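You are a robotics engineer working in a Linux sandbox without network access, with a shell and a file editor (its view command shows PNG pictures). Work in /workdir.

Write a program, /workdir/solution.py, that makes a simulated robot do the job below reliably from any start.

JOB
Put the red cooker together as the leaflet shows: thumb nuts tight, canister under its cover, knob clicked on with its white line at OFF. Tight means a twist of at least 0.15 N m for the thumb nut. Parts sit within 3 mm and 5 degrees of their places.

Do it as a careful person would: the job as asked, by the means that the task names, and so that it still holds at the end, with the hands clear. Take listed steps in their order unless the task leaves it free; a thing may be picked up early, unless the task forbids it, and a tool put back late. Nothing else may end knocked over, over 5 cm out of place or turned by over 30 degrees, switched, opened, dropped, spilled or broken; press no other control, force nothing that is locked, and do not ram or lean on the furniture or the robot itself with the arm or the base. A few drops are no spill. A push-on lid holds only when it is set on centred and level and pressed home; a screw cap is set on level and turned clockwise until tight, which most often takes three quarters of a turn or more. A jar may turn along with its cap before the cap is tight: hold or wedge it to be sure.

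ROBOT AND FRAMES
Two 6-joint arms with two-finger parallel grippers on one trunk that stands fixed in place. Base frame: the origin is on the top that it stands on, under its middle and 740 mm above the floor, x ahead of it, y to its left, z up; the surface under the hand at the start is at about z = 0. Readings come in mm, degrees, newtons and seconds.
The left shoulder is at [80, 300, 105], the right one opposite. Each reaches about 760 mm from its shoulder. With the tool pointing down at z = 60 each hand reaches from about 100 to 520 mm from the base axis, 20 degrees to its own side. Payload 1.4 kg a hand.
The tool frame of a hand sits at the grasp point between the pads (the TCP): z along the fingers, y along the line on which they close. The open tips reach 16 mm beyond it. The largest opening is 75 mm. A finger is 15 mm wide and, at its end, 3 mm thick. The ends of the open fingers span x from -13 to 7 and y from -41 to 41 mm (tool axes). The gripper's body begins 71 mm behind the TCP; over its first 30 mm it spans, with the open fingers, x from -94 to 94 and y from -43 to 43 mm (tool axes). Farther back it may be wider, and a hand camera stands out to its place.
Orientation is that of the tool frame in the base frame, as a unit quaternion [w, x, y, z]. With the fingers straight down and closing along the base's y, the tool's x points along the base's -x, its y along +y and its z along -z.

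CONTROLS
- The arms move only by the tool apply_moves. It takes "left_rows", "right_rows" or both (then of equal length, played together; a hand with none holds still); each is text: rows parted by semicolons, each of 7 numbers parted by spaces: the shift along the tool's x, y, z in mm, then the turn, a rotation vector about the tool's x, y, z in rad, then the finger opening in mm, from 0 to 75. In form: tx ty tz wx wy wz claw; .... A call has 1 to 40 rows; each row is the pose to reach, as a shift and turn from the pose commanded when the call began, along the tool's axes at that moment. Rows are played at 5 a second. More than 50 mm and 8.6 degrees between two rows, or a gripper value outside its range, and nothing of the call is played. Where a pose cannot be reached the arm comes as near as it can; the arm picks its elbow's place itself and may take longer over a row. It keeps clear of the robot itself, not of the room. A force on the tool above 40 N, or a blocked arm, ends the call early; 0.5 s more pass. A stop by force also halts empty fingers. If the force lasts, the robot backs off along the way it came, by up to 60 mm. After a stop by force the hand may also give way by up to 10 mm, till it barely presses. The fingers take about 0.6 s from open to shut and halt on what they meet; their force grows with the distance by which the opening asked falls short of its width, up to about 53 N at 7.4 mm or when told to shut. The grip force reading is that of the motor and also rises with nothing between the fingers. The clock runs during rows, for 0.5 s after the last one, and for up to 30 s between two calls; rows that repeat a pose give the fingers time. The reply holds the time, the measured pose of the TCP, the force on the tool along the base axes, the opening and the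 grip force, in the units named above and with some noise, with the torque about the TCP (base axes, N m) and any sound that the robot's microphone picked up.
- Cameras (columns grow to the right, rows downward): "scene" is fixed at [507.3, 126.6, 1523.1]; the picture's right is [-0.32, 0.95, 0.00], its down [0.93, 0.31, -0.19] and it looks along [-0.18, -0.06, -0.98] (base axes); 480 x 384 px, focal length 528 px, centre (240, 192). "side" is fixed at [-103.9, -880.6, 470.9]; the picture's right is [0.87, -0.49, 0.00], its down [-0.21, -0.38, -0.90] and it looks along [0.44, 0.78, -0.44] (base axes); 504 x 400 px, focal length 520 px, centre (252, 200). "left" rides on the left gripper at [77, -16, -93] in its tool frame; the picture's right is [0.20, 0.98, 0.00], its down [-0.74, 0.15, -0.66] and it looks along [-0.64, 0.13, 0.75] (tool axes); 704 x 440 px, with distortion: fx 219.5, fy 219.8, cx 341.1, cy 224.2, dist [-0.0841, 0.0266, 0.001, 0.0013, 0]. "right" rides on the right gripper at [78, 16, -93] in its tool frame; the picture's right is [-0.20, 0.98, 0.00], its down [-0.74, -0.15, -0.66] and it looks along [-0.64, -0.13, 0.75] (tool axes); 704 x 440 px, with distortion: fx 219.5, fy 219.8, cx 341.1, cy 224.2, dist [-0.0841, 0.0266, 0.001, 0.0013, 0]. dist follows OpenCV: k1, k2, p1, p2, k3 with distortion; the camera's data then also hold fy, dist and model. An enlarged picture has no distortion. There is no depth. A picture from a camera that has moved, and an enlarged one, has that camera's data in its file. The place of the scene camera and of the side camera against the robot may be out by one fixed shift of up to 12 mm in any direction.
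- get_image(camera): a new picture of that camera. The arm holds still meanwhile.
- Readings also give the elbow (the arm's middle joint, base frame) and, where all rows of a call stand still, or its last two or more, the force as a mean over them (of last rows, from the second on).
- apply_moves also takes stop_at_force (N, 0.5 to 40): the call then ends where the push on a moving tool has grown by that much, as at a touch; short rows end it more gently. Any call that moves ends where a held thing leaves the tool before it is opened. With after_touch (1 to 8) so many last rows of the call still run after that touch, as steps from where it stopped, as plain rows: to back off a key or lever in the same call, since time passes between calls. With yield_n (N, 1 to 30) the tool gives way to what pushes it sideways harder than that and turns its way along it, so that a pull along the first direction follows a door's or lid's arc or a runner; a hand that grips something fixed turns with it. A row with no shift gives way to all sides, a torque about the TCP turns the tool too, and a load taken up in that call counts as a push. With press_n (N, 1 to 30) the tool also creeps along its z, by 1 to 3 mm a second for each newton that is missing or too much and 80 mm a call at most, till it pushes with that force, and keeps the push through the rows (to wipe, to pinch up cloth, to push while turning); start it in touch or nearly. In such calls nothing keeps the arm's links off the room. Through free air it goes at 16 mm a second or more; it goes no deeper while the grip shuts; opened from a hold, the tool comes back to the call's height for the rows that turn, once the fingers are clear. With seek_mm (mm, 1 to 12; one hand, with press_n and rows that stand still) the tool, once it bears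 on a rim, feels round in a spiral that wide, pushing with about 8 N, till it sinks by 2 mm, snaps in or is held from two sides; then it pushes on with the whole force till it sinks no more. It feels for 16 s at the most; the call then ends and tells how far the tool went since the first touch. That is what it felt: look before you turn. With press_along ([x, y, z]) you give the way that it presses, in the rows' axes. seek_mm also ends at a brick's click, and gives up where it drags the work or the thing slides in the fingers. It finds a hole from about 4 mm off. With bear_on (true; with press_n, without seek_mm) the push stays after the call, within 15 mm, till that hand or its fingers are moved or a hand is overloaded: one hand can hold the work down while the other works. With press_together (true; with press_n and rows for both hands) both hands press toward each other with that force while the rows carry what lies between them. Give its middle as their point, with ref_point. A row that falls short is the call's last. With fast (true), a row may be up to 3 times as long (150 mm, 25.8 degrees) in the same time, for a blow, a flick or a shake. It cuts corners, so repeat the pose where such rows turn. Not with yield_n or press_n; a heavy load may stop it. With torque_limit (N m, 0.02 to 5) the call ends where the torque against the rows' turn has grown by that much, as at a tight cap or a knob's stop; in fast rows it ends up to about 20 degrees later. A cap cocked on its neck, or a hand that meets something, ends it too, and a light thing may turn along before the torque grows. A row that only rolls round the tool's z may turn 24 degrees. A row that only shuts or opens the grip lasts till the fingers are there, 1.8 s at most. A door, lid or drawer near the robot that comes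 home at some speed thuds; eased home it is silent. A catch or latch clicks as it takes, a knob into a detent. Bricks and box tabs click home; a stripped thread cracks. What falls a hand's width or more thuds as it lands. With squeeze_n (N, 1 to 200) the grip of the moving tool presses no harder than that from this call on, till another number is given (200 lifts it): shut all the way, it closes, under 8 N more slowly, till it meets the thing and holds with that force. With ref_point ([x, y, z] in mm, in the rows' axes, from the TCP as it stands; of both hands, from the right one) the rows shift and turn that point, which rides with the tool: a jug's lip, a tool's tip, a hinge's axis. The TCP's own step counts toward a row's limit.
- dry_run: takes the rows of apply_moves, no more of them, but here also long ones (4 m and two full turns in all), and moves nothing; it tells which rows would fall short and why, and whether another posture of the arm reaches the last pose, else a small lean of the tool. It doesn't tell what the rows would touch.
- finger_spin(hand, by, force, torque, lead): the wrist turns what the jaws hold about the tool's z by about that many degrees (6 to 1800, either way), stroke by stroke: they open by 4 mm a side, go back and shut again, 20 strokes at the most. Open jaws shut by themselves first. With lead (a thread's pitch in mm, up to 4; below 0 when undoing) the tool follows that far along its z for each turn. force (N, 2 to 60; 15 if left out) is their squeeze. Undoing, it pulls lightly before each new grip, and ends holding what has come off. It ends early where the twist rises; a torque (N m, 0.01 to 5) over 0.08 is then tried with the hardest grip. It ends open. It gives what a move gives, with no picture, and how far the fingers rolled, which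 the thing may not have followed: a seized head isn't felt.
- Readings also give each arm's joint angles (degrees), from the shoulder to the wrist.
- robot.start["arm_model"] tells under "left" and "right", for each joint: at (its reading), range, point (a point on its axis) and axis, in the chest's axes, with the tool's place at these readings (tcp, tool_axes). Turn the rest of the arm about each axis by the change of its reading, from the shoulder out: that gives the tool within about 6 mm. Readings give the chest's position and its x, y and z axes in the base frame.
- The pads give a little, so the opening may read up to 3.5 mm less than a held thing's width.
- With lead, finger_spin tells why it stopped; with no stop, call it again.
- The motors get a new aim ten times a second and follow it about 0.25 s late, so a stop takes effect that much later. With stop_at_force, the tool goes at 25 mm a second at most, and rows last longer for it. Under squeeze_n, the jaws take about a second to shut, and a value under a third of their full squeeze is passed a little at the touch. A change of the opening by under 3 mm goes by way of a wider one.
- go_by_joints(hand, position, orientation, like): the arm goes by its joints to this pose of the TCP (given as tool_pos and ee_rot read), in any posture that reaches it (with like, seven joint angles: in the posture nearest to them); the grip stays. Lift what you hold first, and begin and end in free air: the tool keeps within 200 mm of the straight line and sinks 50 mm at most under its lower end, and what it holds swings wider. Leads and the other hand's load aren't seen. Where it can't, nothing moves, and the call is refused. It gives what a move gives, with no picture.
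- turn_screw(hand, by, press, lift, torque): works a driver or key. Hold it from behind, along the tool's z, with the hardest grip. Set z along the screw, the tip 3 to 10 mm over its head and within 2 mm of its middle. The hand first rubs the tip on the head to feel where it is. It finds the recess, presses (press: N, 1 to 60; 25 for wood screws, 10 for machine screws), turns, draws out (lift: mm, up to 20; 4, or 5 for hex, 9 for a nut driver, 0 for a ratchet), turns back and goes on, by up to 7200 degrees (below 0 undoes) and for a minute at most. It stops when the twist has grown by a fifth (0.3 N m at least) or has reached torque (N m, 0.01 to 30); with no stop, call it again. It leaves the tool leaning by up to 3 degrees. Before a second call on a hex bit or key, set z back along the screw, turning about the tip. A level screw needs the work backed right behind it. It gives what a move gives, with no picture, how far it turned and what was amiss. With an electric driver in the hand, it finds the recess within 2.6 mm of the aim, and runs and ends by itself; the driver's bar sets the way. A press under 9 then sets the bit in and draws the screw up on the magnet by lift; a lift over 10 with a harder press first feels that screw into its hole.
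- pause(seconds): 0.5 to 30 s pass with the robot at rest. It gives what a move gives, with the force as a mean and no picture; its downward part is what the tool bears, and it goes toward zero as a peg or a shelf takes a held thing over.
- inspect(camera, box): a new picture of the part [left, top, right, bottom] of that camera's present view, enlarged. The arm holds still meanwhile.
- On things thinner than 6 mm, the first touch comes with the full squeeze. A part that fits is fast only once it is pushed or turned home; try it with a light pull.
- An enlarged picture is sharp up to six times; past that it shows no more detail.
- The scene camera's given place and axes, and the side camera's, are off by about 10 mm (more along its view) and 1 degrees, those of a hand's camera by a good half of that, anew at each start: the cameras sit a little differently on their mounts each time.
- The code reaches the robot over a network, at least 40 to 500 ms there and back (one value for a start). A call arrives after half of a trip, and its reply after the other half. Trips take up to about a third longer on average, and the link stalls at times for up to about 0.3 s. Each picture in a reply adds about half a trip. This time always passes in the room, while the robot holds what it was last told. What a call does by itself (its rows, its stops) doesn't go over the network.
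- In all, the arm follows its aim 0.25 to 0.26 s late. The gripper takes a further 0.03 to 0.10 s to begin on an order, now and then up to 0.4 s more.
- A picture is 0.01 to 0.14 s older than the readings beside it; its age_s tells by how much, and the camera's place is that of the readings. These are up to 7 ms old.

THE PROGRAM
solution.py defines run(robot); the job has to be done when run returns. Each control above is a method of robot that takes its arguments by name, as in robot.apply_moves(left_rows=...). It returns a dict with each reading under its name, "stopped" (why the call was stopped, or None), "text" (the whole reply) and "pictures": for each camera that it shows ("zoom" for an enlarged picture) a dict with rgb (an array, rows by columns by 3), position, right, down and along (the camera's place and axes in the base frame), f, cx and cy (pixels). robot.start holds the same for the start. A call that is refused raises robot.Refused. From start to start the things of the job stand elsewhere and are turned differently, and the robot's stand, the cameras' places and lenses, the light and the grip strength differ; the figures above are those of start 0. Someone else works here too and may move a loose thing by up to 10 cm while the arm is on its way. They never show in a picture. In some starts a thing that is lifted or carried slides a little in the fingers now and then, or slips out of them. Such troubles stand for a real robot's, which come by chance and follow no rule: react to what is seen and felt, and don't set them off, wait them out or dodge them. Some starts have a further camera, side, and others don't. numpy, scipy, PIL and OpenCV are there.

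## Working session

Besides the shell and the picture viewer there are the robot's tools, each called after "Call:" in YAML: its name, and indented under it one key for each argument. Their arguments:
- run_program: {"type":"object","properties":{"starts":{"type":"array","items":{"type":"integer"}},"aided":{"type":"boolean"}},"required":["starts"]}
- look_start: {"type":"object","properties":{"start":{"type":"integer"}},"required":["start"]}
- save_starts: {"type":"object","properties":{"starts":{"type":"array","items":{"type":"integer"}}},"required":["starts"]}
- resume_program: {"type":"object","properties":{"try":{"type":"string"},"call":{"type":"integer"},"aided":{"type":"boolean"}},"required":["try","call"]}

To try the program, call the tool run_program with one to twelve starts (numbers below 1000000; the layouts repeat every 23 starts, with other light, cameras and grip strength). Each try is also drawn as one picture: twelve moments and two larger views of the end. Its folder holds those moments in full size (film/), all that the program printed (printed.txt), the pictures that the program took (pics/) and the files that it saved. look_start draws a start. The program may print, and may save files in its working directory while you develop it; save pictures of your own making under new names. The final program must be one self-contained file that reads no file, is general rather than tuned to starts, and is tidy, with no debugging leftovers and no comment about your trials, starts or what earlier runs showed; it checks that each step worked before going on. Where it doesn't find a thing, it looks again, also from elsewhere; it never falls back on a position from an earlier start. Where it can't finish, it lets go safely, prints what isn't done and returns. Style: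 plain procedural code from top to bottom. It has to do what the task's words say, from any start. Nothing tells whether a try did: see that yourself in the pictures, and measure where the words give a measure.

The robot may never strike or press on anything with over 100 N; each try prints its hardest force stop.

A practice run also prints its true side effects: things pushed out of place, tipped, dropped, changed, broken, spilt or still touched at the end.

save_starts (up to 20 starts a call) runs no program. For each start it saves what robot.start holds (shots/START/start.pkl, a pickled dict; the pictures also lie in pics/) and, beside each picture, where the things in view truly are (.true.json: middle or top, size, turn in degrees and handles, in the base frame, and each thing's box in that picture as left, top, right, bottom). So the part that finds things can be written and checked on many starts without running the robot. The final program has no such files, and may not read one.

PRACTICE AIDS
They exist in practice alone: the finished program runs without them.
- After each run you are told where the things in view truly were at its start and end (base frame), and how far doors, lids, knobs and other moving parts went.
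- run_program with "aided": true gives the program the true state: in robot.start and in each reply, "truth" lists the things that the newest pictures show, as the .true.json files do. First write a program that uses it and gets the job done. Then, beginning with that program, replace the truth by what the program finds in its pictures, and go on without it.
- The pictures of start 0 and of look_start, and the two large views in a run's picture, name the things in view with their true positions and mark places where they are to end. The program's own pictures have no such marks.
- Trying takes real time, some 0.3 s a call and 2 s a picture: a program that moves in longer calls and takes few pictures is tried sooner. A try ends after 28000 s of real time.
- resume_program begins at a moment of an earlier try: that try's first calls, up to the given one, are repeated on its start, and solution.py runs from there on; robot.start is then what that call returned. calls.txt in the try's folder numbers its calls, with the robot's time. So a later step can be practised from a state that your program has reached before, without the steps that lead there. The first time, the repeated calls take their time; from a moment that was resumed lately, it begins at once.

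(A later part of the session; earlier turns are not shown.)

Call:
run_program:
  starts: [0,1,3,6]
  aided: true

```text
start 0: the program ran to its end; ended at 224 s after 128 calls; force stops 0; side effects: none; picture: runs/018_start0/film.png
truly, at the start (base frame, mm): red cooker middle [385.0, 38.0, 42.0], turned -92.0 degrees; drip pan middle [420.0, 350.0, 19.0], turned -87.0 degrees; burner base middle [298.0, 531.0, 13.0], turned -132.0 degrees; flame ring middle [177.0, 445.0, 12.0], turned 180.0 degrees; burner cap middle [154.0, 210.0, 8.0], turned 160.0 degrees; pot prong middle [272.0, -187.0, 34.0], turned 180.0 degrees; pot prong middle [272.0, -234.0, 34.0], turned 180.0 degrees; pot prong middle [272.0, -281.0, 34.0], turned 180.0 degrees; pot prong middle [272.0, -328.0, 34.0], turned 180.0 degrees; blue gas canister middle [440.0, -199.0, 37.0], turned -90.0 degrees; canister cover middle [440.0, -302.0, 21.0], turned -90.0 degrees; thumb nut middle [231.0, -501.0, 9.0], turned 105.0 degrees; thumb nut middle [349.0, -496.0, 9.0], turned -52.0 degrees; control knob middle [209.0, -395.0, 21.0], turned 8.0 degrees; slotted draining board middle [375.0, -287.0, 13.0], turned -90.0 degrees; grey draining board middle [368.0, 349.0, 4.0], turned -89.0 degrees
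truly, at the end (base frame, mm): red cooker middle [385.0, 38.0, 42.0], turned -92.0 degrees; drip pan middle [388.0, 85.0, 71.0], turned -92.0 degrees; burner base middle [298.0, 531.0, 13.0], turned -132.0 degrees; flame ring middle [177.0, 445.0, 12.0], turned 180.0 degrees; burner cap middle [154.0, 210.0, 8.0], turned 160.0 degrees; pot prong middle [272.0, -187.0, 34.0], turned 180.0 degrees; pot prong middle [272.0, -234.0, 34.0], turned 180.0 degrees; pot prong middle [272.0, -281.0, 34.0], turned 180.0 degrees; pot prong middle [272.0, -328.0, 34.0], turned 180.0 degrees; blue gas canister middle [440.0, -199.0, 37.0], turned -90.0 degrees; canister cover middle [440.0, -302.0, 21.0], turned -90.0 degrees; thumb nut middle [180.0, -475.0, 9.0], turned 105.0 degrees; thumb nut middle [349.0, -496.0, 9.0], turned -52.0 degrees; control knob middle [209.0, -395.0, 21.0], turned 8.0 degrees; slotted draining board middle [375.0, -287.0, 13.0], turned -90.0 degrees; grey draining board middle [368.0, 349.0, 4.0], turned -89.0 degrees
0.05] sd [0.05 0.14 0.14]
[98]   look_at_cooker 0.55 d [-0.27 -0.87  1.05] a [ 0.3   0.52 -0.09] sd [0.06 0.16 1.01]
[99]   look_in_hand 0.72 d [-0.01 -0.   -0.1 ] a [ 0.03 -0.03  0.01] sd [0.05 0.15 0.15]
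[100]   swoop [ 0.35 -0.48  0.04  0.41  0.25  0.13]
[105]   sink left -0.2 [-1.7, 1.9, 0.0] [-2.91  2.01]
[106]   look_at_cooker 0.64 d [-0.75 -0.55 -0.09] a [ 0.45  0.68 -0.02] sd [0.05 0.15 0.59]
[107]   look_in_hand 0.66 d [-1.07  0.3   1.89] a [ 0.62 -0.03 -0.04] sd [0.08 0.21 0.22]
[107]   off_seat [3.81 1.44] [ 2.52  2.75 -1.6   0.92 -1.11  0.02] [([388.0, 84.0, 73.0], -92.0, 1)]
[111]   look_at_cooker 0.56 d [0.78 1.06 1.58] a [0.23 0.43 0.14] sd [0.05 0.16 0.87]
[112]   look_in_hand 0.74 d [ 1.17 -0.3  -1.81] a [-0.72  0.    0.07] sd [0.06 0.15 0.15]
[113]   swoop [ 0.71  0.28 -0.82  0.16  0.01  0.07]
[119]   sink left 0.1 [-2.3, -1.0, 0.8] [-2.74  1.47]
[120]   look_at_cooker 0.60 d [-0.75  3.02  0.14] a [ 0.07 -0.4  -0.1 ] sd [0.06 0.14 0.63]
[121]   look_in_hand 0.66 d [-1.03  0.38  1.93] a [ 0.63 -0.07 -0.04] sd [0.07 0.21 0.22]
[121]   off_seat [2.77 0.86] [-1.45  2.44 -0.7   0.78  0.35  0.09] [([388.0, 83.0, 76.0], -92.0, 2)]
[122]   gap 14 -> 13.8 0.3
[124]   look_at_cooker 0.67 d [ 0.28  0.05 -1.35] a [ 0.29 -0.94  0.06] sd [0.05 0.14 0.88]
[125]   look_at 0.63 d [-2.58  0.46 -4.5 ] a [-0.59 -1.14 -0.27] sd [0.08 0.17 0.17]
[125]   look_at 0.64 d [ 0.42 -0.25  0.4 ] a [0.34 0.5  0.16] sd [0.09 0.16 0.17]
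[125]   off_seat [4.66 1.59] [ 0.23  1.83 -4.16 -1.39 -0.76 -0.13] [([388.0, 85.0, 71.0], -92.0, 0)]
off [4.66 1.59] [ 0.23  1.83 -4.16 -0.02 -0.01 -0.  ]
[125] TRUE [([385.0, 38.0, 42.0], -92.0, 0, {}), ([388.0, 85.0, 71.0], -92.0, 0, {})]
[125] PLAN thumb nut right cost 2.8 from [ 231. -501.    0.] tilt 0 to [ 160.   -173.16    0.  ] seated False lean 5 w 26 t=433 cpu=59
[128]   look_at 0.02 d [-12.04   5.1  -10.25] a [  8.64 -11.83   0.23] sd [0.83 1.11 2.3 ]
Traceback (most recent call last):
  File "solution.py", line 1603, in run
    _run(Spy(robot))
    ~~~~^^^^^^^^^^^^
  File "solution.py", line 1521, in run
    do_step(kind, seats)
    ~~~~~~~^^^^^^^^^^^^^
  File "solution.py", line 1490, in do_step
    move_part(kind, seats)
    ~~~~~~~~~^^^^^^^^^^^^^
  File "solution.py", line 1480, in move_part
    look_at(arm, thing, 20)
    ~~~~~~~^^^^^^^^^^^^^^^^
  File "solution.py", line 1210, in look_at
    raise Setback(f'the {kind.name} is not where it was')
<run_path>.Setback: the thumb nut is not where it was

[128] END t=456 cpu=59

start 1: the program ran to its end; ended at 234 s after 118 calls; force stops 0; side effects: none; picture: runs/018_start1/film.png
truly, at the start (base frame, mm): red cooker middle [395.0, 238.0, 42.0], turned -90.0 degrees; drip pan middle [494.0, 626.0, 19.0], turned -11.0 degrees; burner base middle [117.0, 446.0, 13.0], turned 100.0 degrees; flame ring middle [144.0, 574.0, 7.0], turned -97.0 degrees; burner cap middle [322.0, 640.0, 16.0], turned 104.0 degrees; pot prong middle [272.0, 13.0, 34.0], turned 180.0 degrees; pot prong middle [272.0, -34.0, 34.0], turned 180.0 degrees; pot prong middle [272.0, -81.0, 34.0], turned 180.0 degrees; pot prong middle [272.0, -128.0, 34.0], turned 180.0 degrees; blue gas canister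 middle [440.0, 1.0, 37.0], turned -90.0 degrees; canister cover middle [440.0, -102.0, 21.0], turned -90.0 degrees; thumb nut middle [387.0, -266.0, 9.0], turned 84.0 degrees; thumb nut middle [414.0, -311.0, 9.0], turned -90.0 degrees; control knob middle [126.0, -185.0, 13.0], turned -180.0 degrees; slotted draining board middle [375.0, -87.0, 13.0], turned -90.0 degrees; cooker leaflet middle [650.0, 233.0, 133.0], turned -90.0 degrees
truly, at the end (base frame, mm): red cooker middle [395.0, 238.0, 42.0], turned -90.0 degrees; drip pan middle [394.0, 284.0, 71.0], turned -90.0 degrees; burner base middle [117.0, 446.0, 13.0], turned 100.0 degrees; flame ring middle [144.0, 574.0, 7.0], turned -97.0 degrees; burner cap middle [322.0, 640.0, 16.0], turned 104.0 degrees; pot prong middle [272.0, 13.0, 34.0], turned 180.0 degrees; pot prong middle [272.0, -34.0, 34.0], turned 180.0 degrees; pot prong middle [272.0, -81.0, 34.0], turned 180.0 degrees; pot prong middle [272.0, -128.0, 34.0], turned 180.0 degrees; blue gas canister middle [440.0, 1.0, 37.0], turned -90.0 degrees; canister cover middle [440.0, -102.0, 21.0], turned -90.0 degrees; thumb nut middle [387.0, -266.0, 9.0], turned 84.0 degrees; thumb nut middle [414.0, -311.0, 9.0], turned -90.0 degrees; control knob middle [126.0, -185.0, 13.0], turned -180.0 degrees; slotted draining board middle [375.0, -87.0, 13.0], turned -90.0 degrees; grey draining board middle [375.0, 553.0, 4.0], turned -90.0 degrees
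]
[86]   look_at 0.74 d [-0.09  0.44 -0.03] a [ 2.15  1.02 -0.01] sd [0.1  0.08 0.13]
[88]   look_at 0.76 d [ 1.05 -2.95  0.17] a [ 0.11  0.06 -0.33] sd [0.1  0.08 0.11]
[88]   look_at 0.77 d [-0.1   0.45 -0.01] a [ 2.2   1.06 -0.01] sd [0.1  0.08 0.11]
[93]   sink left 0.5 [-1.7, -1.1, 1.3] [0.44 0.56]
[94]   gap 0 -> 2.8 51.2
[96]   look_in_hand 0.78 d [-1.29  0.23 -1.79] a [0.01 0.91 0.43] sd [0.11 0.07 0.09]
[98]   look_at_cooker 0.86 d [ 3.26 -2.06 -1.79] a [-0.12 -0.03 -0.46] sd [0.44 0.18 1.3 ]
[99]   look_in_hand 0.76 d [-0.05 -0.   -0.16] a [-0.04  0.   -0.01] sd [0.11 0.07 0.09]
[102]   look_at_cooker 0.79 d [-0.74 -1.18 -0.77] a [-0.15  0.15 -0.11] sd [0.38 0.16 0.83]
[103]   look_in_hand 0.77 d [ 0.02  0.01 -0.05] a [0.02 0.03 0.04] sd [0.11 0.07 0.09]
[104]   swoop [-0.74  0.24  0.04 -0.3   0.08  0.25]
[109]   sink left 4.8 [3.4, 1.5, 14.1] [-0.12  0.18]
[110]   look_at_cooker 0.76 d [-0.92  0.12 -1.12] a [0.01 0.12 0.11] sd [0.15 0.11 0.24]
[111]   look_in_hand 0.73 d [0.09 0.03 0.02] a [0.05 0.01 0.03] sd [0.11 0.08 0.1 ]
[111]   off_seat [3.55 0.41] [-0.16  0.07  3.55 -0.02  0.18 -0.37] [([395.0, 285.0, 74.0], -90.0, 1)]
[112]   gap 14 -> 13.6 0.1
[114]   look_at_cooker 0.72 d [0.84 2.32 1.47] a [0.33 0.24 0.32] sd [0.11 0.08 0.27]
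[115]   look_at 0.72 d [-1.    0.25  1.2 ] a [-0.49  0.45 -0.09] sd [0.11 0.09 0.13]
[115]   look_at 0.72 d [-0.11  0.15 -0.04] a [-0.48  0.85 -0.02] sd [0.12 0.09 0.13]
[115]   off_seat [1.49 0.67] [-0.17 -1.04  1.16 -0.54  0.37 -0.11] [([394.0, 284.0, 71.0], -90.0, 0)]
off [1.49 0.67] [-0.17 -1.04  1.16 -0.01  0.01 -0.  ]
[115] TRUE [([395.0, 238.0, 42.0], -90.0, 0, {}), ([394.0, 284.0, 71.0], -90.0, 0, {})]
[115] PLAN thumb nut right cost 2.3 from [ 387. -266.    0.] tilt 0 to [ 160.   -117.11    0.  ] seated False lean 10 w 26 t=434 cpu=56
[118]   look_at 0.70 d [  7.19  13.95 -38.87] a [ 0.35 -1.2  -0.11] sd [0.49 0.21 0.71]
[118]   look_at 0.71 d [-0.15 -0.11  0.26] a [-0.09 -0.51 -0.02] sd [0.44 0.15 0.68]
Traceback (most recent call last):
  File "solution.py", line 1603, in run
    _run(Spy(robot))
    ~~~~^^^^^^^^^^^^
  File "solution.py", line 1521, in run
    do_step(kind, seats)
    ~~~~~~~^^^^^^^^^^^^^
  File "solution.py", line 1490, in do_step
    move_part(kind, seats)
    ~~~~~~~~~^^^^^^^^^^^^^
  File "solution.py", line 1474, in move_part
    raise Setback(f'no hand can bring the {kind.name} to its place')
<run_path>.Setback: no hand can bring the thumb nut to its place

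[118] END t=457 cpu=60

start 3: the program ran to its end; ended at 214 s after 98 calls; force stops 0; side effects: gs pan is still touched; picture: runs/018_start3/film.png
truly, at the start (base frame, mm): red cooker middle [266.0, 35.0, 42.0], turned 4.0 degrees; drip pan middle [428.0, 418.0, 19.0], turned -99.0 degrees; burner base middle [261.0, 489.0, 19.0], turned -76.0 degrees; flame ring middle [237.0, 378.0, 15.0], turned 79.0 degrees; burner cap middle [209.0, 288.0, 16.0], turned -74.0 degrees; pot prong middle [271.0, -174.0, 34.0], turned 178.0 degrees; pot prong middle [270.0, -221.0, 34.0], turned 178.0 degrees; pot prong middle [268.0, -268.0, 34.0], turned 178.0 degrees; pot prong middle [267.0, -315.0, 34.0], turned 178.0 degrees; blue gas canister middle [439.0, -192.0, 37.0], turned -92.0 degrees; canister cover middle [459.0, -351.0, 21.0], turned -89.0 degrees; thumb nut middle [424.0, -503.0, 9.0], turned 150.0 degrees; thumb nut middle [586.0, -445.0, 9.0], turned -101.0 degrees; control knob middle [198.0, -393.0, 21.0], turned -7.0 degrees; grey draining board middle [364.0, 345.0, 4.0], turned -94.0 degrees; slotted draining board middle [371.0, -278.0, 13.0], turned -92.0 degrees
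truly, at the end (base frame, mm): red cooker middle [266.0, 35.0, 42.0], turned 4.0 degrees; drip pan middle [325.0, 34.0, 129.0], turned -175.0 degrees; burner base middle [261.0, 489.0, 19.0], turned -76.0 degrees; flame ring middle [237.0, 378.0, 15.0], turned 79.0 degrees; burner cap middle [209.0, 288.0, 16.0], turned -74.0 degrees; pot prong middle [271.0, -174.0, 34.0], turned 178.0 degrees; pot prong middle [270.0, -221.0, 34.0], turned 178.0 degrees; pot prong middle [268.0, -268.0, 34.0], turned 178.0 degrees; pot prong middle [267.0, -315.0, 34.0], turned 178.0 degrees; blue gas canister middle [439.0, -192.0, 37.0], turned -92.0 degrees; canister cover middle [459.0, -351.0, 21.0], turned -89.0 degrees; thumb nut middle [424.0, -503.0, 9.0], turned 150.0 degrees; thumb nut middle [586.0, -445.0, 9.0], turned -101.0 degrees; control knob middle [198.0, -393.0, 21.0], turned -7.0 degrees; grey draining board middle [364.0, 345.0, 4.0], turned -94.0 degrees; slotted draining board middle [371.0, -278.0, 13.0], turned -92.0 degrees
7 0.26 0.33]
[82]   calibrate 0.22 d [-3.88 -1.39 -4.2 ] a [-1.71  1.8   0.14] sd [0.64 0.67 0.74]
[82]   calibrate 0.15 d [-10.22   1.84  -7.08] a [ 0.42 -0.2  -1.09] sd [0.27 0.75 0.49]
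[82]   calibrate 0.22 d [ 6.48 -8.19  3.39] a [ 0.07 -0.15 -1.27] sd [0.48 0.43 0.49]
[82]   calibrate 0.29 d [-2.52  7.44  1.76] a [-0.03  1.06 -0.78] sd [0.7  0.42 0.5 ]
[82] adjust [326.58  -5.83] 2.7 [ 4.81  8.28 -7.56  2.61  2.77  2.69] [-7.04  2.73 -3.69  0.79  1.05 -3.23] [-23.97  27.83 -32.95  -4.22  -1.65   0.62]
[82] PLAN drip pan left cost 1.0 from [428. 418.   8.] tilt 0 to [326.58  -5.83  60.  ] seated True lean 0 w 2 t=301 cpu=41
[84]   look_at 0.59 d [21.93 -0.81 -5.58] a [ 2.19 -0.75 -1.89] sd [0.11 0.14 0.16]
[84]   look_at 0.70 d [ 2.45  1.75 -2.56] a [ 1.84 -0.95 -0.17] sd [0.09 0.13 0.15]
[84] PLAN drip pan left cost 1.1 from [452.77 418.72  -0.16] tilt 2 to [326.58  -5.83  60.  ] seated True lean 5 w 2 t=326 cpu=42
[86]   look_at 0.74 d [ 0.08  1.19 -6.1 ] a [-0.06 -0.41  0.17] sd [0.16 0.11 0.29]
[86]   look_at 0.73 d [-0.16  0.42 -0.29] a [ 1.44 -1.36 -0.13] sd [0.16 0.11 0.29]
[89]   look_at 0.73 d [ 0.42 -2.2  -0.81] a [ 0.38 -0.11 -0.08] sd [0.18 0.09 0.26]
[89]   look_at 0.72 d [-0.19  0.34  0.17] a [ 1.46 -1.25 -0.05] sd [0.17 0.09 0.26]
[93]   sink left -1.5 [-0.2, -0.2, 2.0] [0.16 0.16]
[94]   gap 0 -> 2.7 59.9
[96]   look_in_hand 0.74 d [-0.6  -2.07 -2.4 ] a [ 0.99 -0.21 -0.18] sd [0.24 0.13 0.3 ]
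[98]   look_at_cooker 0.00 d [ 0. -0.  0.] a [ 0. -0. -0.] sd [10.  10.   1.5]
Traceback (most recent call last):
  File "solution.py", line 1603, in run
    _run(Spy(robot))
    ~~~~^^^^^^^^^^^^
  File "solution.py", line 1521, in run
    do_step(kind, seats)
    ~~~~~~~^^^^^^^^^^^^^
  File "solution.py", line 1490, in do_step
    move_part(kind, seats)
    ~~~~~~~~~^^^^^^^^^^^^^
  File "solution.py", line 1483, in move_part
    insert(plan) if plan.seated else set_down(plan)
    ~~~~~~^^^^^^
  File "solution.py", line 1574, in g
    r = f(*a, **k)
  File "solution.py", line 1453, in insert
    engage(arm, seat)
    ~~~~~~^^^^^^^^^^^
  File "solution.py", line 1355, in engage
    look_at_seat(arm, seat, 10)
    ~~~~~~~~~~~~^^^^^^^^^^^^^^^
  File "solution.py", line 1255, in look_at_seat
    look_at_cooker(arm, seat, reach, thing)
    ~~~~~~~~~~~~~~^^^^^^^^^^^^^^^^^^^^^^^^^
  File "solution.py", line 1248, in look_at_cooker
    raise Setback('the cooker is not where it was')
<run_path>.Setback: the cooker is not where it was

[98] END t=381 cpu=44

start 6: the program ran to its end; ended at 1162 s after 609 calls; force stops 0; side effects: none; picture: runs/018_start6/film.png
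truly, at the start (base frame, mm): red cooker middle [365.0, 40.0, 42.0], turned -87.0 degrees; drip pan middle [405.0, 392.0, 19.0], turned -83.0 degrees; burner base middle [244.0, 439.0, 21.0], turned -90.0 degrees; flame ring middle [136.0, 453.0, 7.0], turned 72.0 degrees; burner cap middle [175.0, 269.0, 9.0], turned 49.0 degrees; pot prong middle [270.0, -177.0, 34.0], turned 175.0 degrees; pot prong middle [266.0, -224.0, 34.0], turned 175.0 degrees; pot prong middle [262.0, -271.0, 34.0], turned 175.0 degrees; pot prong middle [258.0, -318.0, 34.0], turned 175.0 degrees; blue gas canister middle [436.0, -204.0, 37.0], turned -95.0 degrees; canister cover middle [478.0, -337.0, 21.0], turned 79.0 degrees; thumb nut middle [328.0, -397.0, 17.0], turned -81.0 degrees; thumb nut middle [587.0, -443.0, 9.0], turned -176.0 degrees; control knob middle [221.0, -413.0, 19.0], turned 2.0 degrees; slotted draining board middle [364.0, -286.0, 13.0], turned -95.0 degrees; grey draining board middle [364.0, 351.0, 4.0], turned -90.0 degrees
truly, at the end (base frame, mm): red cooker middle [364.0, 40.0, 42.0], turned -87.0 degrees; drip pan middle [362.0, 87.0, 71.0], turned -87.0 degrees; burner base middle [361.0, 87.0, 76.0], turned -160.0 degrees; flame ring middle [361.0, 87.0, 88.0], turned -55.0 degrees; burner cap middle [360.0, 87.0, 97.0], turned 72.0 degrees; pot prong middle [296.0, 84.0, 89.0], turned -177.0 degrees; pot prong middle [266.0, -224.0, 34.0], turned 175.0 degrees; pot prong middle [262.0, -271.0, 34.0], turned 175.0 degrees; pot prong middle [258.0, -318.0, 34.0], turned 175.0 degrees; blue gas canister middle [436.0, -204.0, 37.0], turned -95.0 degrees; canister cover middle [478.0, -337.0, 21.0], turned 79.0 degrees; thumb nut middle [427.0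, 28.0, 72.0], turned -36.0 degrees; thumb nut middle [296.0, 145.0, 72.0], turned -110.0 degrees; control knob middle [221.0, -413.0, 19.0], turned 2.0 degrees; slotted draining board middle [364.0, -286.0, 13.0], turned -95.0 degrees; grey draining board middle [363.0, 352.0, 4.0], turned -91.0 degrees
56 d [-3.25 -0.96 -4.79] a [ 0.68 -3.7   0.15] sd [0.98 0.19 1.29]
[592]   look_at_seat 0.85 d [-0.07 -0.04 -0.  ] a [0. 0. 0.] sd [0.14 0.08 0.05]
[594]   swoop [ 0.03 -0.05  0.3  -0.03  0.16 -0.13]
[599]   sink left 1.4 [-3.6, 0.9, 16.2] [-0.32  0.91]
[600]   look_at_cooker 0.63 d [-0.65  0.53 -0.97] a [-0.17 -0.14  0.11] sd [0.17 0.12 0.09]
[601]   look_in_hand 0.52 d [0.58 0.15 2.19] a [ 0.1  -1.08  0.04] sd [2.48 1.84 2.06]
[601]   off_seat [2.92 0.89] [ 0.31 -0.17  2.88  0.63 -0.62  0.08] [([296.0, 84.0, 89.0], -177.0, 1)]
[602]   gap 19.8 -> 20.5 0.1
[604]   look_at_cooker 0.63 d [ 0.35 -0.72  1.5 ] a [ 0.23  0.21 -0.08] sd [0.14 0.1  0.1 ]
[605]   look_at 0.52 d [-0.02  0.13  0.02] a [-0.15 -0.14 -0.04] sd [1.8  0.27 0.68]
[605]   look_at 0.52 d [-0.04  0.01  0.01] a [-0.04 -0.07  0.  ] sd [1.57 0.25 0.63]
[605]   off_seat [0.08 0.21] [ 0.02 -0.13  0.03 -0.16 -0.13 -0.04] [([296.0, 84.0, 89.0], -177.0, 0)]
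off [0.08 0.21] [ 0.02 -0.13  0.03 -0.   -0.   -0.  ]
[605] TRUE [([364.0, 40.0, 42.0], -87.0, 0, {}), ([296.0, 84.0, 89.0], -177.0, 0, {}), ([266.0, -224.0, 34.0], 175.0, 0, {}), ([262.0, -271.0, 34.0], 175.0, 0, {}), ([258.0, -318.0, 34.0], 175.0, 0, {})]
[605] PLAN pot prong right cost 12.7 from [ 262. -271.    8.] tilt 0 to [367.37  31.57  63.  ] seated True lean 55 w 5.8 t=1815 cpu=127
[608]   look_at 0.48 d [3.09 4.85 0.97] a [ 0.19 -3.37  0.13] sd [0.53 0.14 0.44]
[608]   look_at 0.43 d [-0.01 -0.15  0.1 ] a [ 0.44 -0.12  0.19] sd [0.65 0.14 0.39]
[609] !! apply_moves None right hand out of reach, approached as far as the arm can: row 4 (row 4: the arm would meet the robot's body; short by 8.0 mm and 0.0 degrees)
Traceback (most recent call last):
  File "solution.py", line 1603, in run
    _run(Spy(robot))
    ~~~~^^^^^^^^^^^^
  File "solution.py", line 1521, in run
    do_step(kind, seats)
    ~~~~~~~^^^^^^^^^^^^^
  File "solution.py", line 1490, in do_step
    move_part(kind, seats)
    ~~~~~~~~~^^^^^^^^^^^^^
  File "solution.py", line 1482, in move_part
    pick(plan)
    ~~~~^^^^^^
  File "solution.py", line 1297, in pick
    settle(arm, links(arm.side, above(arm, thing.T @ plan.grip, min(depth, 20) + 8))[-1])
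    ~~~~~~^^^^^^^^^^^^^^^^^^^^^^^^^^^^^^^^^^^^^^^^^^^^^^^^^^^^^^^^^^^^^^^^^^^^^^^^^^^^^^^
  File "solution.py", line 749, in settle
    miss = glide(arm, goal, 12)
  File "solution.py", line 731, in glide
    raise Setback(f'the {arm.name} arm was held up')
<run_path>.Setback: the right arm was held up

[609] END t=1821 cpu=128
```

```bash
cd /workdir; sed -n '/PLAN drip/,$p' runs/018_start6/printed.txt | cut -c1-170 | grep -v "look_at_cooker\|look_in_hand\|look_at_seat" | head -230
```

```text
[82] PLAN drip pan left cost 1.0 from [405. 392.   8.] tilt 0 to [362.27  95.41  60.  ] seated True lean 0 w 2 t=273 cpu=45
[84]   look_at 0.70 d [-14.4   11.58  -1.41] a [-0.37  0.69  2.12] sd [0.09 0.19 0.24]
[84]   look_at 0.70 d [-0.07  0.1  -0.01] a [-0.34  0.65  0.  ] sd [0.09 0.19 0.24]
[84] PLAN drip pan left cost 1.0 from [390.62 403.56   6.58] tilt 1 to [362.27  95.41  60.  ] seated True lean 0 w 2 t=303 cpu=46
[86]   look_at 0.71 d [-0.44 -1.32 -0.76] a [ 0.01  0.35 -0.35] sd [0.11 0.13 0.18]
[86]   look_at 0.71 d [-0.07  0.04 -0.  ] a [ 0.34 -0.29 -0.  ] sd [0.11 0.13 0.18]
[88]   look_at 0.72 d [-1.21  0.63 -0.47] a [0.03 0.03 0.22] sd [0.1  0.12 0.14]
[88]   look_at 0.72 d [-0.07  0.04 -0.  ] a [ 0.36 -0.27  0.  ] sd [0.1  0.12 0.14]
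[92]   sink left -0.2 [0.1, 0.8, 2.0] [0.08 0.24]
[93]   gap 0 -> 2.8 54.3
[104]   swoop [-0.45  0.19 -0.44  0.04 -0.26 -0.18]
[109]   sink left 4.0 [-2.1, -5.5, 7.4] [0.52 1.02]
[111]   off_seat [10.21  2.81] [ 1.71 -1.8  10.02 -2.73 -0.65  0.15] [([364.0, 89.0, 80.0], -87.0, 3)]
[119]   swoop [ 0.37 -0.24  0.89 -0.1   0.08  0.14]
[124]   sink left 3.9 [-2.9, -7.0, 8.1] [0.99 0.81]
[126]   off_seat [10.08  2.4 ] [ 1.5  -1.15  9.97 -2.13 -0.95 -0.58] [([364.0, 88.0, 80.0], -87.0, 3)]
[135]   swoop [ 0.69  0.3  -0.2   0.01 -0.15  0.1 ]
[138]   sink left 12.4 [-0.8, -2.6, 3.3] [1.35 0.65]
[140]   off_seat [13.65  1.21] [ 2.38 -2.14 13.32 -1.1  -0.5  -0.12] [([365.0, 89.0, 83.0], -87.0, 1)]
[146]   swoop [ 0.15  0.22 -0.75 -0.02 -0.17  0.08]
[153]   sink left 0.6 [-0.3, -4.7, 10.5] [-0.4   2.21]
[155]   off_seat [3.79 1.86] [ 1.07 -1.21  3.55 -1.82 -0.36 -0.06] [([364.0, 88.0, 74.0], -87.0, 1)]
[162]   swoop [-0.01  0.39  0.38 -0.02 -0.18  0.14]
[167]   sink left 4.5 [-5.0, -5.3, 10.0] [-0.45  0.83]
[169]   off_seat [12.82  4.24] [ 2.04 -1.51 12.73 -2.59 -3.28 -0.76] [([364.0, 89.0, 83.0], -87.0, 5)]
[177]   swoop [-0.39  0.14 -0.77  0.04 -0.36  0.05]
[183]   sink left 1.6 [-1.8, -3.3, 5.4] [0.42 0.95]
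[185]   off_seat [3.59 1.11] [ 1.01 -0.17  3.45 -0.8  -0.2  -0.75] [([364.0, 88.0, 74.0], -87.0, 1)]
[186]   gap 14 -> 13.6 0.1
[189]   look_at 0.72 d [0.8  1.09 0.76] a [-0.33 -0.4  -0.02] sd [0.09 0.13 0.14]
[189]   look_at 0.72 d [ 0.01 -0.07 -0.  ] a [-0.    0.38  0.  ] sd [0.09 0.13 0.13]
[189]   off_seat [1.46 0.53] [ 1.01 -0.89  0.77 -0.33 -0.41 -0.02] [([364.0, 88.0, 71.0], -87.0, 0)]
off [1.46 0.53] [ 1.01 -0.89  0.77 -0.01 -0.01 -0.  ]
[189] TRUE [([365.0, 40.0, 42.0], -87.0, 0, {}), ([364.0, 88.0, 71.0], -87.0, 0, {})]
[189] PLAN thumb nut right cost 2.4 from [ 328. -397.    8.] tilt 0 to [ 160.   -160.62    0.  ] seated False lean 5 w 26 t=692 cpu=68
[192]   look_at 0.74 d [16.95  4.99 -1.04] a [-1.37  0.65 -0.01] sd [0.47 0.18 0.57]
[192]   look_at 0.74 d [ 0.26  0.01 -0.34] a [-0.33  0.25 -0.  ] sd [0.42 0.15 0.55]
[192] PLAN thumb nut right cost 0.6 from [ 345.38 -391.84    6.61] tilt 0 to [429.52  39.92  63.  ] seated True lean 20 w 26 t=711 cpu=70
[194]   look_at 0.78 d [1.15 0.97 0.84] a [0.1  0.15 0.03] sd [0.39 0.17 0.42]
[194]   look_at 0.77 d [-0.    0.02 -0.04] a [0.01 0.33 0.  ] sd [0.38 0.14 0.41]
[197]   look_at 0.77 d [ 0.21 -1.38 -0.51] a [-0.41  0.01  2.93] sd [0.49 0.13 0.41]
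[197]   look_at 0.78 d [ 0.04 -0.06 -0.07] a [-0.29  0.34 -0.04] sd [0.29 0.11 0.23]
[200]   sink left 0.5 [-0.5, -0.4, 2.7] [-0.06  0.39]
[201]   gap 0 -> 24.8 53.9
[212]   swoop [ 0.21 -0.08 -0.31 -0.31  0.09 -0.04]
[216]   sink left 0.3 [5.2, 4.4, 9.4] [-1.51  0.02]
[218]   off_seat [1.44 0.08] [-1.3   0.45 -0.41 -0.08  0.01  0.29] [([428.0, 28.0, 78.0], -12.0, 0)]
[218]   strokes (np.int64(30), np.int64(-75))
[220]   gap 40 -> 39.7 0.0
[221]   gap 40.0 -> 39.7 0.1
[222]   look_at 0.77 d [-0.24 -0.2   0.11] a [-0.2  -0.39  1.13] sd [0.37 0.11 0.26]
[222]   look_at 0.77 d [ 0.04 -0.02 -0.02] a [-0.06 -0.14 -0.01] sd [0.28 0.09 0.19]
[224]   look_at 0.77 d [ 0.45 -0.48 -0.32] a [ 0.07 -0.06 -2.06] sd [0.42 0.1  0.3 ]
[224]   look_at 0.77 d [-0.03  0.1  -0.05] a [ 0.22 -0.19  0.02] sd [0.27 0.09 0.18]
0.08 0.10 0.10 0.11 [237]   gap 40.0 -> 40.3 0.1
[238]   look_at 0.78 d [ 0.13  0.   -1.06] a [-0.22 -0.36  0.02] sd [0.28 0.09 0.19]
[238]   look_at 0.78 d [ 0.01 -0.01  0.  ] a [-0.07 -0.12  0.  ] sd [0.28 0.09 0.18]
[240]   look_at 0.76 d [ 0.22 -0.48 -0.26] a [ 0.05 -0.11  1.42] sd [0.37 0.1  0.24]
[240]   look_at 0.76 d [-0.02  0.04 -0.01] a [ 0.16 -0.26  0.  ] sd [0.28 0.09 0.18]
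0.07 0.11 0.09 0.06 [253]   gap 40.0 -> 40.3 0.0
[254]   look_at 0.77 d [ 0.   -0.21 -1.47] a [-0.24 -0.2  -0.  ] sd [0.29 0.09 0.19]
[254]   look_at 0.77 d [ 0.01 -0.01 -0.01] a [-0.09  0.01  0.  ] sd [0.28 0.09 0.19]
[256]   look_at 0.74 d [-0.46  0.11 -1.71] a [ 0.12 -0.03 -0.1 ] sd [0.29 0.1  0.19]
[256]   look_at 0.74 d [-0.03  0.01  0.01] a [ 0.24 -0.19 -0.  ] sd [0.29 0.09 0.19]
0.10 0.10 0.10 0.11 [269]   gap 40.0 -> 39.4 0.1
[270]   look_at 0.74 d [-0.24  0.17 -0.92] a [-0.27 -0.28  0.  ] sd [0.29 0.1  0.19]
[270]   look_at 0.74 d [ 0.   -0.01  0.  ] a [-0.1  -0.05 -0.  ] sd [0.29 0.09 0.19]
[272]   look_at 0.73 d [ 0.16 -0.01 -1.17] a [0.06 0.02 0.02] sd [0.29 0.1  0.19]
[272]   look_at 0.73 d [-0.03  0.01  0.  ] a [ 0.21 -0.14 -0.  ] sd [0.29 0.1  0.19]
0.07 0.12 0.09 0.07 [285]   gap 40.0 -> 40.3 0.1
[286]   look_at 0.76 d [-0.31  0.02 -0.55] a [-0.21 -0.31  0.98] sd [0.34 0.1  0.22]
[286]   look_at 0.76 d [ 0.04 -0.02 -0.02] a [-0.05 -0.07 -0.01] sd [0.28 0.09 0.18]
[288]   look_at 0.73 d [-0.13 -0.2  -0.88] a [-0.01  0.    0.54] sd [0.3  0.1  0.19]
[288]   look_at 0.73 d [-0.02  0.02 -0.  ] a [ 0.15 -0.16  0.01] sd [0.29 0.1  0.18]
0.08 0.15 0.08 0.09 [301]   gap 40.0 -> 40.0 0.0
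[302]   look_at 0.76 d [ 0.31 -0.32 -1.81] a [-0.36 -0.33 -0.02] sd [0.38 0.11 0.23]
[302]   look_at 0.76 d [ 0.01 -0.02 -0.  ] a [-0.17 -0.1  -0.01] sd [0.36 0.1  0.22]
[304]   look_at 0.76 d [-0.31  0.07 -1.75] a [ 0.19 -0.12  1.41] sd [0.49 0.13 0.31]
[304]   look_at 0.76 d [-0.03  0.02  0.  ] a [ 0.28 -0.23 -0.02] sd [0.36 0.12 0.22]
0.08 0.29 0.31 0.36 [312]   gap 40.0 -> 40.0 0.0
[315]   look_at 0.75 d [-0.4  -0.42 -0.13] a [ 0.03 -0.07  0.01] sd [0.38 0.15 0.29]
[315]   look_at 0.75 d [-0.03 -0.03  0.04] a [ 0.24 -0.04  0.01] sd [0.37 0.14 0.28]
[315]   off_seat [0.63 0.08] [-0.6   0.15 -0.09 -0.06 -0.05  0.02] [([428.0, 28.0, 72.0], -37.0, 0)]
off [0.63 0.08] [-0.6   0.15 -0.09 -0.   -0.    0.  ]
[315] TRUE [([365.0, 40.0, 42.0], -87.0, 0, {}), ([428.0, 28.0, 72.0], -37.0, 0, {}), ([587.0, -443.0, 9.0], -176.0, 0, {})]
[315] PLAN thumb nut right cost 0.7 from [ 587. -443.    0.] tilt 0 to [294.01 152.1   63.  ] seated True lean 25 w 26 t=1173 cpu=78
[317]   look_at 0.78 d [22.24 14.89  0.61] a [-1.   -0.23  0.01] sd [0.52 0.14 0.42]
[317]   look_at 0.78 d [ 0.1  -0.05 -0.07] a [-0.49 -0.21  0.  ] sd [0.5  0.12 0.41]
[317] PLAN thumb nut right cost 1.1 from [ 609.34 -428.      0.54] tilt 1 to [294.01 152.1   63.  ] seated True lean 25 w 26 t=1178 cpu=79
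[319]   look_at 0.78 d [-1.34 -0.6  -0.65] a [ 0.01  0.25 -0.06] sd [0.41 0.14 0.36]
[319]   look_at 0.78 d [ 0.01 -0.03 -0.02] a [-0.28  0.03  0.01] sd [0.4  0.12 0.35]
[322]   look_at 0.80 d [-0.67 -0.63 -1.52] a [-0.31  0.12  0.  ] sd [0.31 0.1  0.21]
[322]   look_at 0.79 d [ 0.02 -0.06 -0.03] a [-0.44  0.1   0.  ] sd [0.31 0.09 0.21]
[325]   sink left 0.1 [1.3, 0.4, 1.6] [-0.36  0.3 ]
[326]   gap 0 -> 24.8 53.4
[341]   swoop [ 0.95  0.3   1.47 -0.06 -0.1  -0.05]
[344]   sink left 0.4 [1.6, 3.4, 5.3] [-0.26  0.46]
[346]   off_seat [1.07 0.15] [-0.88  0.42 -0.39 -0.15 -0.05 -0.05] [([297.0, 145.0, 78.0], -86.0, 0)]
[346]   strokes (np.int64(30), np.int64(-75))
[348]   gap 40 -> 39.7 0.0
[349]   gap 40.0 -> 39.7 0.1
[350]   look_at 0.76 d [-0.62 -0.99  0.41] a [-0.23 -0.34  0.4 ] sd [0.31 0.09 0.17]
[350]   look_at 0.76 d [ 0.01  0.02 -0.  ] a [ 0.18 -0.09  0.  ] sd [0.3  0.09 0.17]
[352]   look_at 0.76 d [ 0.06 -1.03 -0.59] a [ 0.08  0.03 -0.01] sd [0.29 0.09 0.16]
[352]   look_at 0.76 d [-0.03  0.02  0.01] a [ 0.15 -0.42  0.  ] sd [0.28 0.08 0.16]
0.07 0.06 0.10 0.13 [365]   gap 40.0 -> 40.3 0.1
[366]   look_at 0.76 d [-0.77  0.14 -1.19] a [-0.32 -0.32 -0.  ] sd [0.32 0.08 0.17]
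[366]   look_at 0.76 d [0.   0.02 0.  ] a [ 0.12 -0.08 -0.  ] sd [0.31 0.08 0.17]
[368]   look_at 0.77 d [-0.46  0.44 -0.85] a [0.18 0.   1.67] sd [0.39 0.1  0.21]
[368]   look_at 0.77 d [-0.05  0.06 -0.01] a [ 0.23 -0.44  0.04] sd [0.3  0.09 0.16]
0.10 0.09 0.03 0.09 [381]   gap 40.0 -> 40.0 0.1
[382]   look_at 0.77 d [ 0.17  0.22 -1.52] a [-0.33 -0.32 -1.46] sd [0.38 0.09 0.22]
[382]   look_at 0.77 d [ 0.05  0.01 -0.02] a [ 0.11 -0.05  0.02] sd [0.3  0.08 0.16]
[384]   look_at 0.74 d [-0.12 -0.16 -1.17] a [ 0.08  0.01 -3.45] sd [0.43 0.09 0.24]
[384]   look_at 0.74 d [-0.06  0.14 -0.05] a [ 0.19 -0.42 -0.  ] sd [0.32 0.08 0.17]
0.10 0.09 0.10 0.09 [397]   gap 40.0 -> 40.0 0.1
[398]   look_at 0.77 d [-0.35  0.01 -0.36] a [-0.29 -0.38  2.86] sd [0.49 0.11 0.27]
[398]   look_at 0.77 d [ 0.14  0.02 -0.07] a [ 0.16 -0.12  0.  ] sd [0.3  0.09 0.16]
[400]   look_at 0.78 d [-0.1   0.01 -0.99] a [ 0.02  0.02 -1.03] sd [0.34 0.09 0.19]
[400]   look_at 0.77 d [-0.04  0.06 -0.  ] a [ 0.12 -0.43  0.01] sd [0.29 0.08 0.16]
0.16 0.12 0.07 0.10 [413]   gap 40.0 -> 40.0 0.0
[414]   look_at 0.75 d [-0.74  0.13 -0.4 ] a [-0.23 -0.42  5.26] sd [0.54 0.13 0.3 ]
[414]   look_at 0.77 d [ 0.3   0.02 -0.15] a [ 0.22 -0.11 -0.22] sd [0.3  0.09 0.16]
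[416]   look_at 0.81 d [-0.27 -0.24 -0.92] a [ 0.1   0.05 -2.93] sd [0.39 0.09 0.21]
[416]   look_at 0.81 d [-0.07  0.13 -0.05] a [ 0.21 -0.39  0.07] sd [0.28 0.07 0.15]
0.08 0.11 0.12 0.08 [429]   gap 40.0 -> 40.6 0.1
[430]   look_at 0.71 d [-0.79  0.05 -1.19] a [-0.33 -0.51 -5.59] sd [0.62 0.08 0.36]
[430]   look_at 0.75 d [ 0.6   0.   -0.32] a [ 0.15 -0.06 -0.13] sd [0.31 0.08 0.17]
[432]   look_at 0.79 d [-0.37 -0.04 -1.18] a [ 0.28 -0.03  1.51] sd [0.5  0.13 0.26]
[432]   look_at 0.79 d [-0.01  0.04  0.01] a [ 0.22 -0.45  0.02] sd [0.38 0.11 0.19]
0.10 0.09 0.09 0.29 0.26 0.23 0.40 [447]   gap 40.0 -> 40.0 0.1
[450]   look_at 0.71 d [-0.54 -0.96 -0.06] a [-0.05  0.12  0.  ] sd [0.44 0.18 0.3 ]
[450]   look_at 0.71 d [-0.01 -0.04  0.05] a [ 0.24 -0.16 -0.01] sd [0.42 0.16 0.29]
[450]   off_seat [1.14 0.22] [-1.11  0.33 -0.01 -0.16  0.16 -0.01] [([296.0, 145.0, 72.0], -110.0, 0)]
off [1.14 0.22] [-1.11  0.33 -0.01 -0.    0.   -0.  ]
[450] TRUE [([364.0, 40.0, 42.0], -87.0, 0, {}), ([427.0, 28.0, 72.0], -36.0, 0, {}), ([296.0, 145.0, 72.0], -110.0, 0, {})]
[450] PLAN burner base left cost 2.8 from [244.   439.01   8.5 ] tilt 0 to [160.  141.2   0. ] seated False lean 5 w 56 t=1502 cpu=91
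[453]   look_at 0.82 d [-17.23   4.34  -2.22] a [0.73 0.2  0.08] sd [0.16 0.12 0.2 ]
[453]   look_at 0.82 d [-0.09  0.09  0.  ] a [ 0.6   0.17 -0.  ] sd [0.15 0.11 0.2 ]
[453] PLAN burner base left cost 0.0 from [226.8  443.32   6.28] tilt 1 to [359.6   97.75  63.  ] seated True lean 10 w 56 t=1511 cpu=92
[455]   look_at 0.80 d [-0.83  1.49  0.17] a [ 0.19 -0.   -0.  ] sd [0.19 0.11 0.21]
[455]   look_at 0.80 d [-0.08  0.1  -0.01] a [ 0.66  0.14 -0.  ] sd [0.19 0.1  0.21]
[458]   look_at 0.73 d [ 0.09 -1.27 -0.15] a [ 0.13  0.11 -0.01] sd [0.13 0.06 0.12]
[458]   look_at 0.73 d [-0.12  0.11 -0.  ] a [ 0.73  0.23 -0.  ] sd [0.13 0.06 0.11]
[463]   sink left -1.3 [-1.4, 1.3, 1.6] [-0.3  -0.45]
[464]   gap 0 -> 54.9 54.4
[475]   swoop [-0.12 -0.01 -1.05 -0.04  0.06 -0.09]
[481]   sink left 0.7 [2.9, -3.0, 8.4] [-1.  -0.7]
[483]   off_seat [0.11 0.45] [ 0.12 -0.1   0.09 -0.29 -0.34  0.41] [([362.0, 87.0, 76.0], -160.0, 0)]
[484]   gap 68 -> 67.9 0.0
[487]   look_at 0.77 d [-0.03 -0.13  0.04] a [-0.24 -0.21 -0.65] sd [0.2  0.07 0.21]
[487]   look_at 0.77 d [ 0.04 -0.03 -0.02] a [-0.   -0.18 -0.  ] sd [0.13 0.06 0.11]
[487]   off_seat [0.07 0.31] [ 0.07 -0.11  0.02 -0.24 -0.2  -0.65] [([362.0, 87.0, 76.0], -160.0, 0)]
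off [0.07 0.31] [ 0.07 -0.11  0.02 -0.   -0.   -0.01]
[487] TRUE [([364.0, 40.0, 42.0], -87.0, 0, {}), ([362.0, 87.0, 76.0], -160.0, 0, {})]
[487] PLAN flame ring left cost 0.0 from [136. 453.   0.] tilt 0 to [359.77  96.54  81.  ] seated True lean 5 w 58 t=1571 cpu=100
[489]   look_at 0.88 d [-19.42   0.74  -0.68] a [ 1.15 -0.6  -0.  ] sd [0.19 0.12 0.28]
[489]   look_at 0.87 d [-0.05 -0.    0.11] a [ 0.84 -0.5   0.01] sd [0.18 0.11 0.27]
[489] PLAN flame ring left cost 0.0 from [116.66 453.65  -0.56] tilt 1 to [359.77  96.54  81.  ] seated True lean 5 w 58 t=1578 cpu=102
[491]   look_at 0.87 d [-0.35  0.2  -0.24] a [ 0.46 -0.25 -0.01] sd [0.18 0.1  0.27]
[491]   look_at 0.87 d [-0.06 -0.01  0.14] a [ 0.81 -0.74  0.01] sd [0.17 0.09 0.26]
[493]   look_at 0.89 d [ 0.45 -0.81 -0.26] a [ 0.22 -0.26 -0.03] sd [0.12 0.06 0.14]
[493]   look_at 0.89 d [-0.11  0.05  0.04] a [ 0.92 -0.93  0.01] sd [0.12 0.06 0.14]
[497]   sink left -1.1 [-0.9, -0.1, 1.7] [0.01 0.07]
[498]   gap 0 -> 57.0 53.5
[509]   swoop [-0.18  0.26 -0.94 -0.02 -0.16  0.  ]
[512]   sink left 0.5 [0.8, -0.5, 3.9] [-0.19 -0.7 ]
[514]   off_seat [0.48 0.11] [ 0.45  0.15 -0.07 -0.06 -0.09  0.07] [([362.0, 87.0, 88.0], -55.0, 0)]
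[515]   gap 70 -> 70.1 0.1
[518]   look_at 0.92 d [ 0.45 -0.02 -0.2 ] a [ 0.   -0.04  0.01] sd [0.13 0.06 0.15]
[518]   look_at 0.92 d [ 0.01 -0.01  0.01] a [-0.05 -0.16  0.  ] sd [0.13 0.06 0.15]
[518]   off_seat [0.49 0.03] [ 0.41  0.18 -0.2   0.01 -0.02  0.01] [([362.0, 87.0, 88.0], -55.0, 0)]
off [0.49 0.03] [ 0.41  0.18 -0.2   0.   -0.    0.  ]
[518] TRUE [([364.0, 40.0, 42.0], -87.0, 0, {}), ([362.0, 87.0, 88.0], -55.0, 0, {})]
[518] PLAN burner cap left cost 1.0 from [175. 269.   1.] tilt 0 to [359.48  95.41  86.5 ] seated True lean 0 w 58 t=1631 cpu=108
[520]   look_at 0.80 d [-10.5    2.13  -4.47] a [-2.45 -1.33  0.56] sd [0.34 0.21 0.68]
[520]   look_at 0.76 d [-0.   -0.05  0.12] a [-0.46 -0.32  0.11] sd [0.2  0.14 0.35]
[522]   look_at 0.72 d [-0.09  0.12 -0.17] a [-0.83 -2.24 -0.1 ] sd [0.51 0.18 0.82]
[522]   look_at 0.71 d [ 0.12 -0.05  0.26] a [-0.84 -1.63  0.49] sd [0.19 0.09 0.26]
[525]   sink left 0.2 [0.0, 1.7, 12.9] [-0.38 -0.33]
[526]   gap 0 -> 56.1 53.9
[537]   swoop [ 0.16 -0.01  0.78 -0.07 -0.07 -0.32]
[541]   sink left 1.2 [2.8, 0.5, 12.5] [-1.31  0.24]
[543]   off_seat [0.14 0.56] [-0.07  0.19 -0.05  0.47  0.3   0.16] [([361.0, 87.0, 98.0], 72.0, 1)]
[544]   gap 70 -> 70.1 0.0
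[547]   look_at 0.57 d [-1.42 -0.18 -0.83] a [-0.1   0.75 -0.39] sd [0.22 0.12 0.27]
[547]   look_at 0.56 d [ 0.02  0.1  -0.16] a [-0.04  0.17  0.02] sd [0.2  0.11 0.26]
[547]   off_seat [1.69 0.41] [-0.58  1.22 -1.   -0.24  0.33 -0.37] [([360.0, 87.0, 97.0], 72.0, 0)]
off [1.69 0.41] [-0.58  1.22 -1.   -0.    0.01 -0.01]
[547] TRUE [([364.0, 40.0, 42.0], -87.0, 0, {}), ([360.0, 87.0, 97.0], 72.0, 0, {})]
[547] PLAN pot prong left cost 2.1 from [ 270. -177.    8.] tilt 0 to [293.16  89.38  63.  ] seated True lean 30 w 5.8 t=1686 cpu=114
[549]   look_at 0.69 d [8.54 3.53 4.7 ] a [ 0.68 -0.5   2.68] sd [2.32 0.27 1.26]
[549]   look_at 0.69 d [-0.1  -0.26  0.07] a [ 0.6  -0.29 -0.02] sd [1.2  0.19 0.86]
[552]   look_at 0.66 d [-0.05  0.35  0.6 ] a [ 0.02 -0.05  0.1 ] sd [0.91 0.12 0.44]
[552]   look_at 0.66 d [-0.09 -0.26  0.02] a [ 0.59 -0.26 -0.01] sd [0.85 0.11 0.42]
[555]   sink left -4.7 [1.6, -11.1, 1.5] [ 0.37 -0.16]
[556]   gap 0 -> 5.3 54.0
[568]   swoop [ 0.28 -0.18  0.03  0.01 -0.2   0.13]
[569]   sink left 16.2 [-2.6, 0.0, 14.4] [0.67 0.94]
[571]   off_seat [15.83  2.82] [-0.29 -0.61 15.76  0.5  -2.76  0.24] [([300.0, 85.0, 103.0], -177.0, 0)]
[580]   swoop [-0.68 -0.45 -0.61  0.18  0.05  0.15]
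[585]   sink left 1.6 [-3.8, 0.0, 16.1] [-0.99  0.71]
[587]   off_seat [5.8  3.44] [-2.01 -0.17  5.83 -0.54  3.38 -0.4 ] [([297.0, 84.0, 89.0], -177.0, 1)]
[594]   swoop [ 0.03 -0.05  0.3  -0.03  0.16 -0.13]
[599]   sink left 1.4 [-3.6, 0.9, 16.2] [-0.32  0.91]
[601]   off_seat [2.92 0.89] [ 0.31 -0.17  2.88  0.63 -0.62  0.08] [([296.0, 84.0, 89.0], -177.0, 1)]
[602]   gap 19.8 -> 20.5 0.1
[605]   look_at 0.52 d [-0.02  0.13  0.02] a [-0.15 -0.14 -0.04] sd [1.8  0.27 0.68]
[605]   look_at 0.52 d [-0.04  0.01  0.01] a [-0.04 -0.07  0.  ] sd [1.57 0.25 0.63]
[605]   off_seat [0.08 0.21] [ 0.02 -0.13  0.03 -0.16 -0.13 -0.04] [([296.0, 84.0, 89.0], -177.0, 0)]
off [0.08 0.21] [ 0.02 -0.13  0.03 -0.   -0.   -0.  ]
[605] TRUE [([364.0, 40.0, 42.0], -87.0, 0, {}), ([296.0, 84.0, 89.0], -177.0, 0, {}), ([266.0, -224.0, 34.0], 175.0, 0, {}), ([262.0, -271.0, 34.0], 175.0, 0, {}), ([258
[605] PLAN pot prong right cost 12.7 from [ 262. -271.    8.] tilt 0 to [367.37  31.57  63.  ] seated True lean 55 w 5.8 t=1815 cpu=127
[608]   look_at 0.48 d [3.09 4.85 0.97] a [ 0.19 -3.37  0.13] sd [0.53 0.14 0.44]
[608]   look_at 0.43 d [-0.01 -0.15  0.1 ] a [ 0.44 -0.12  0.19] sd [0.65 0.14 0.39]
[609] !! apply_moves None right hand out of reach, approached as far as the arm can: row 4 (row 4: the arm would meet the robot's body; short by 8.0 mm and 0.0 degrees)
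Traceback (most recent call last):
  File "solution.py", line 1603, in run
    _run(Spy(robot))
    ~~~~^^^^^^^^^^^^
  File "solution.py", line 1521, in run
    do_step(kind, seats)
    ~~~~~~~^^^^^^^^^^^^^
  File "solution.py", line 1490, in do_step
    move_part(kind, seats)
    ~~~~~~~~~^^^^^^^^^^^^^
  File "solution.py", line 1482, in move_part
    pick(plan)
    ~~~~^^^^^^
  File "solution.py", line 1297, in pick
```

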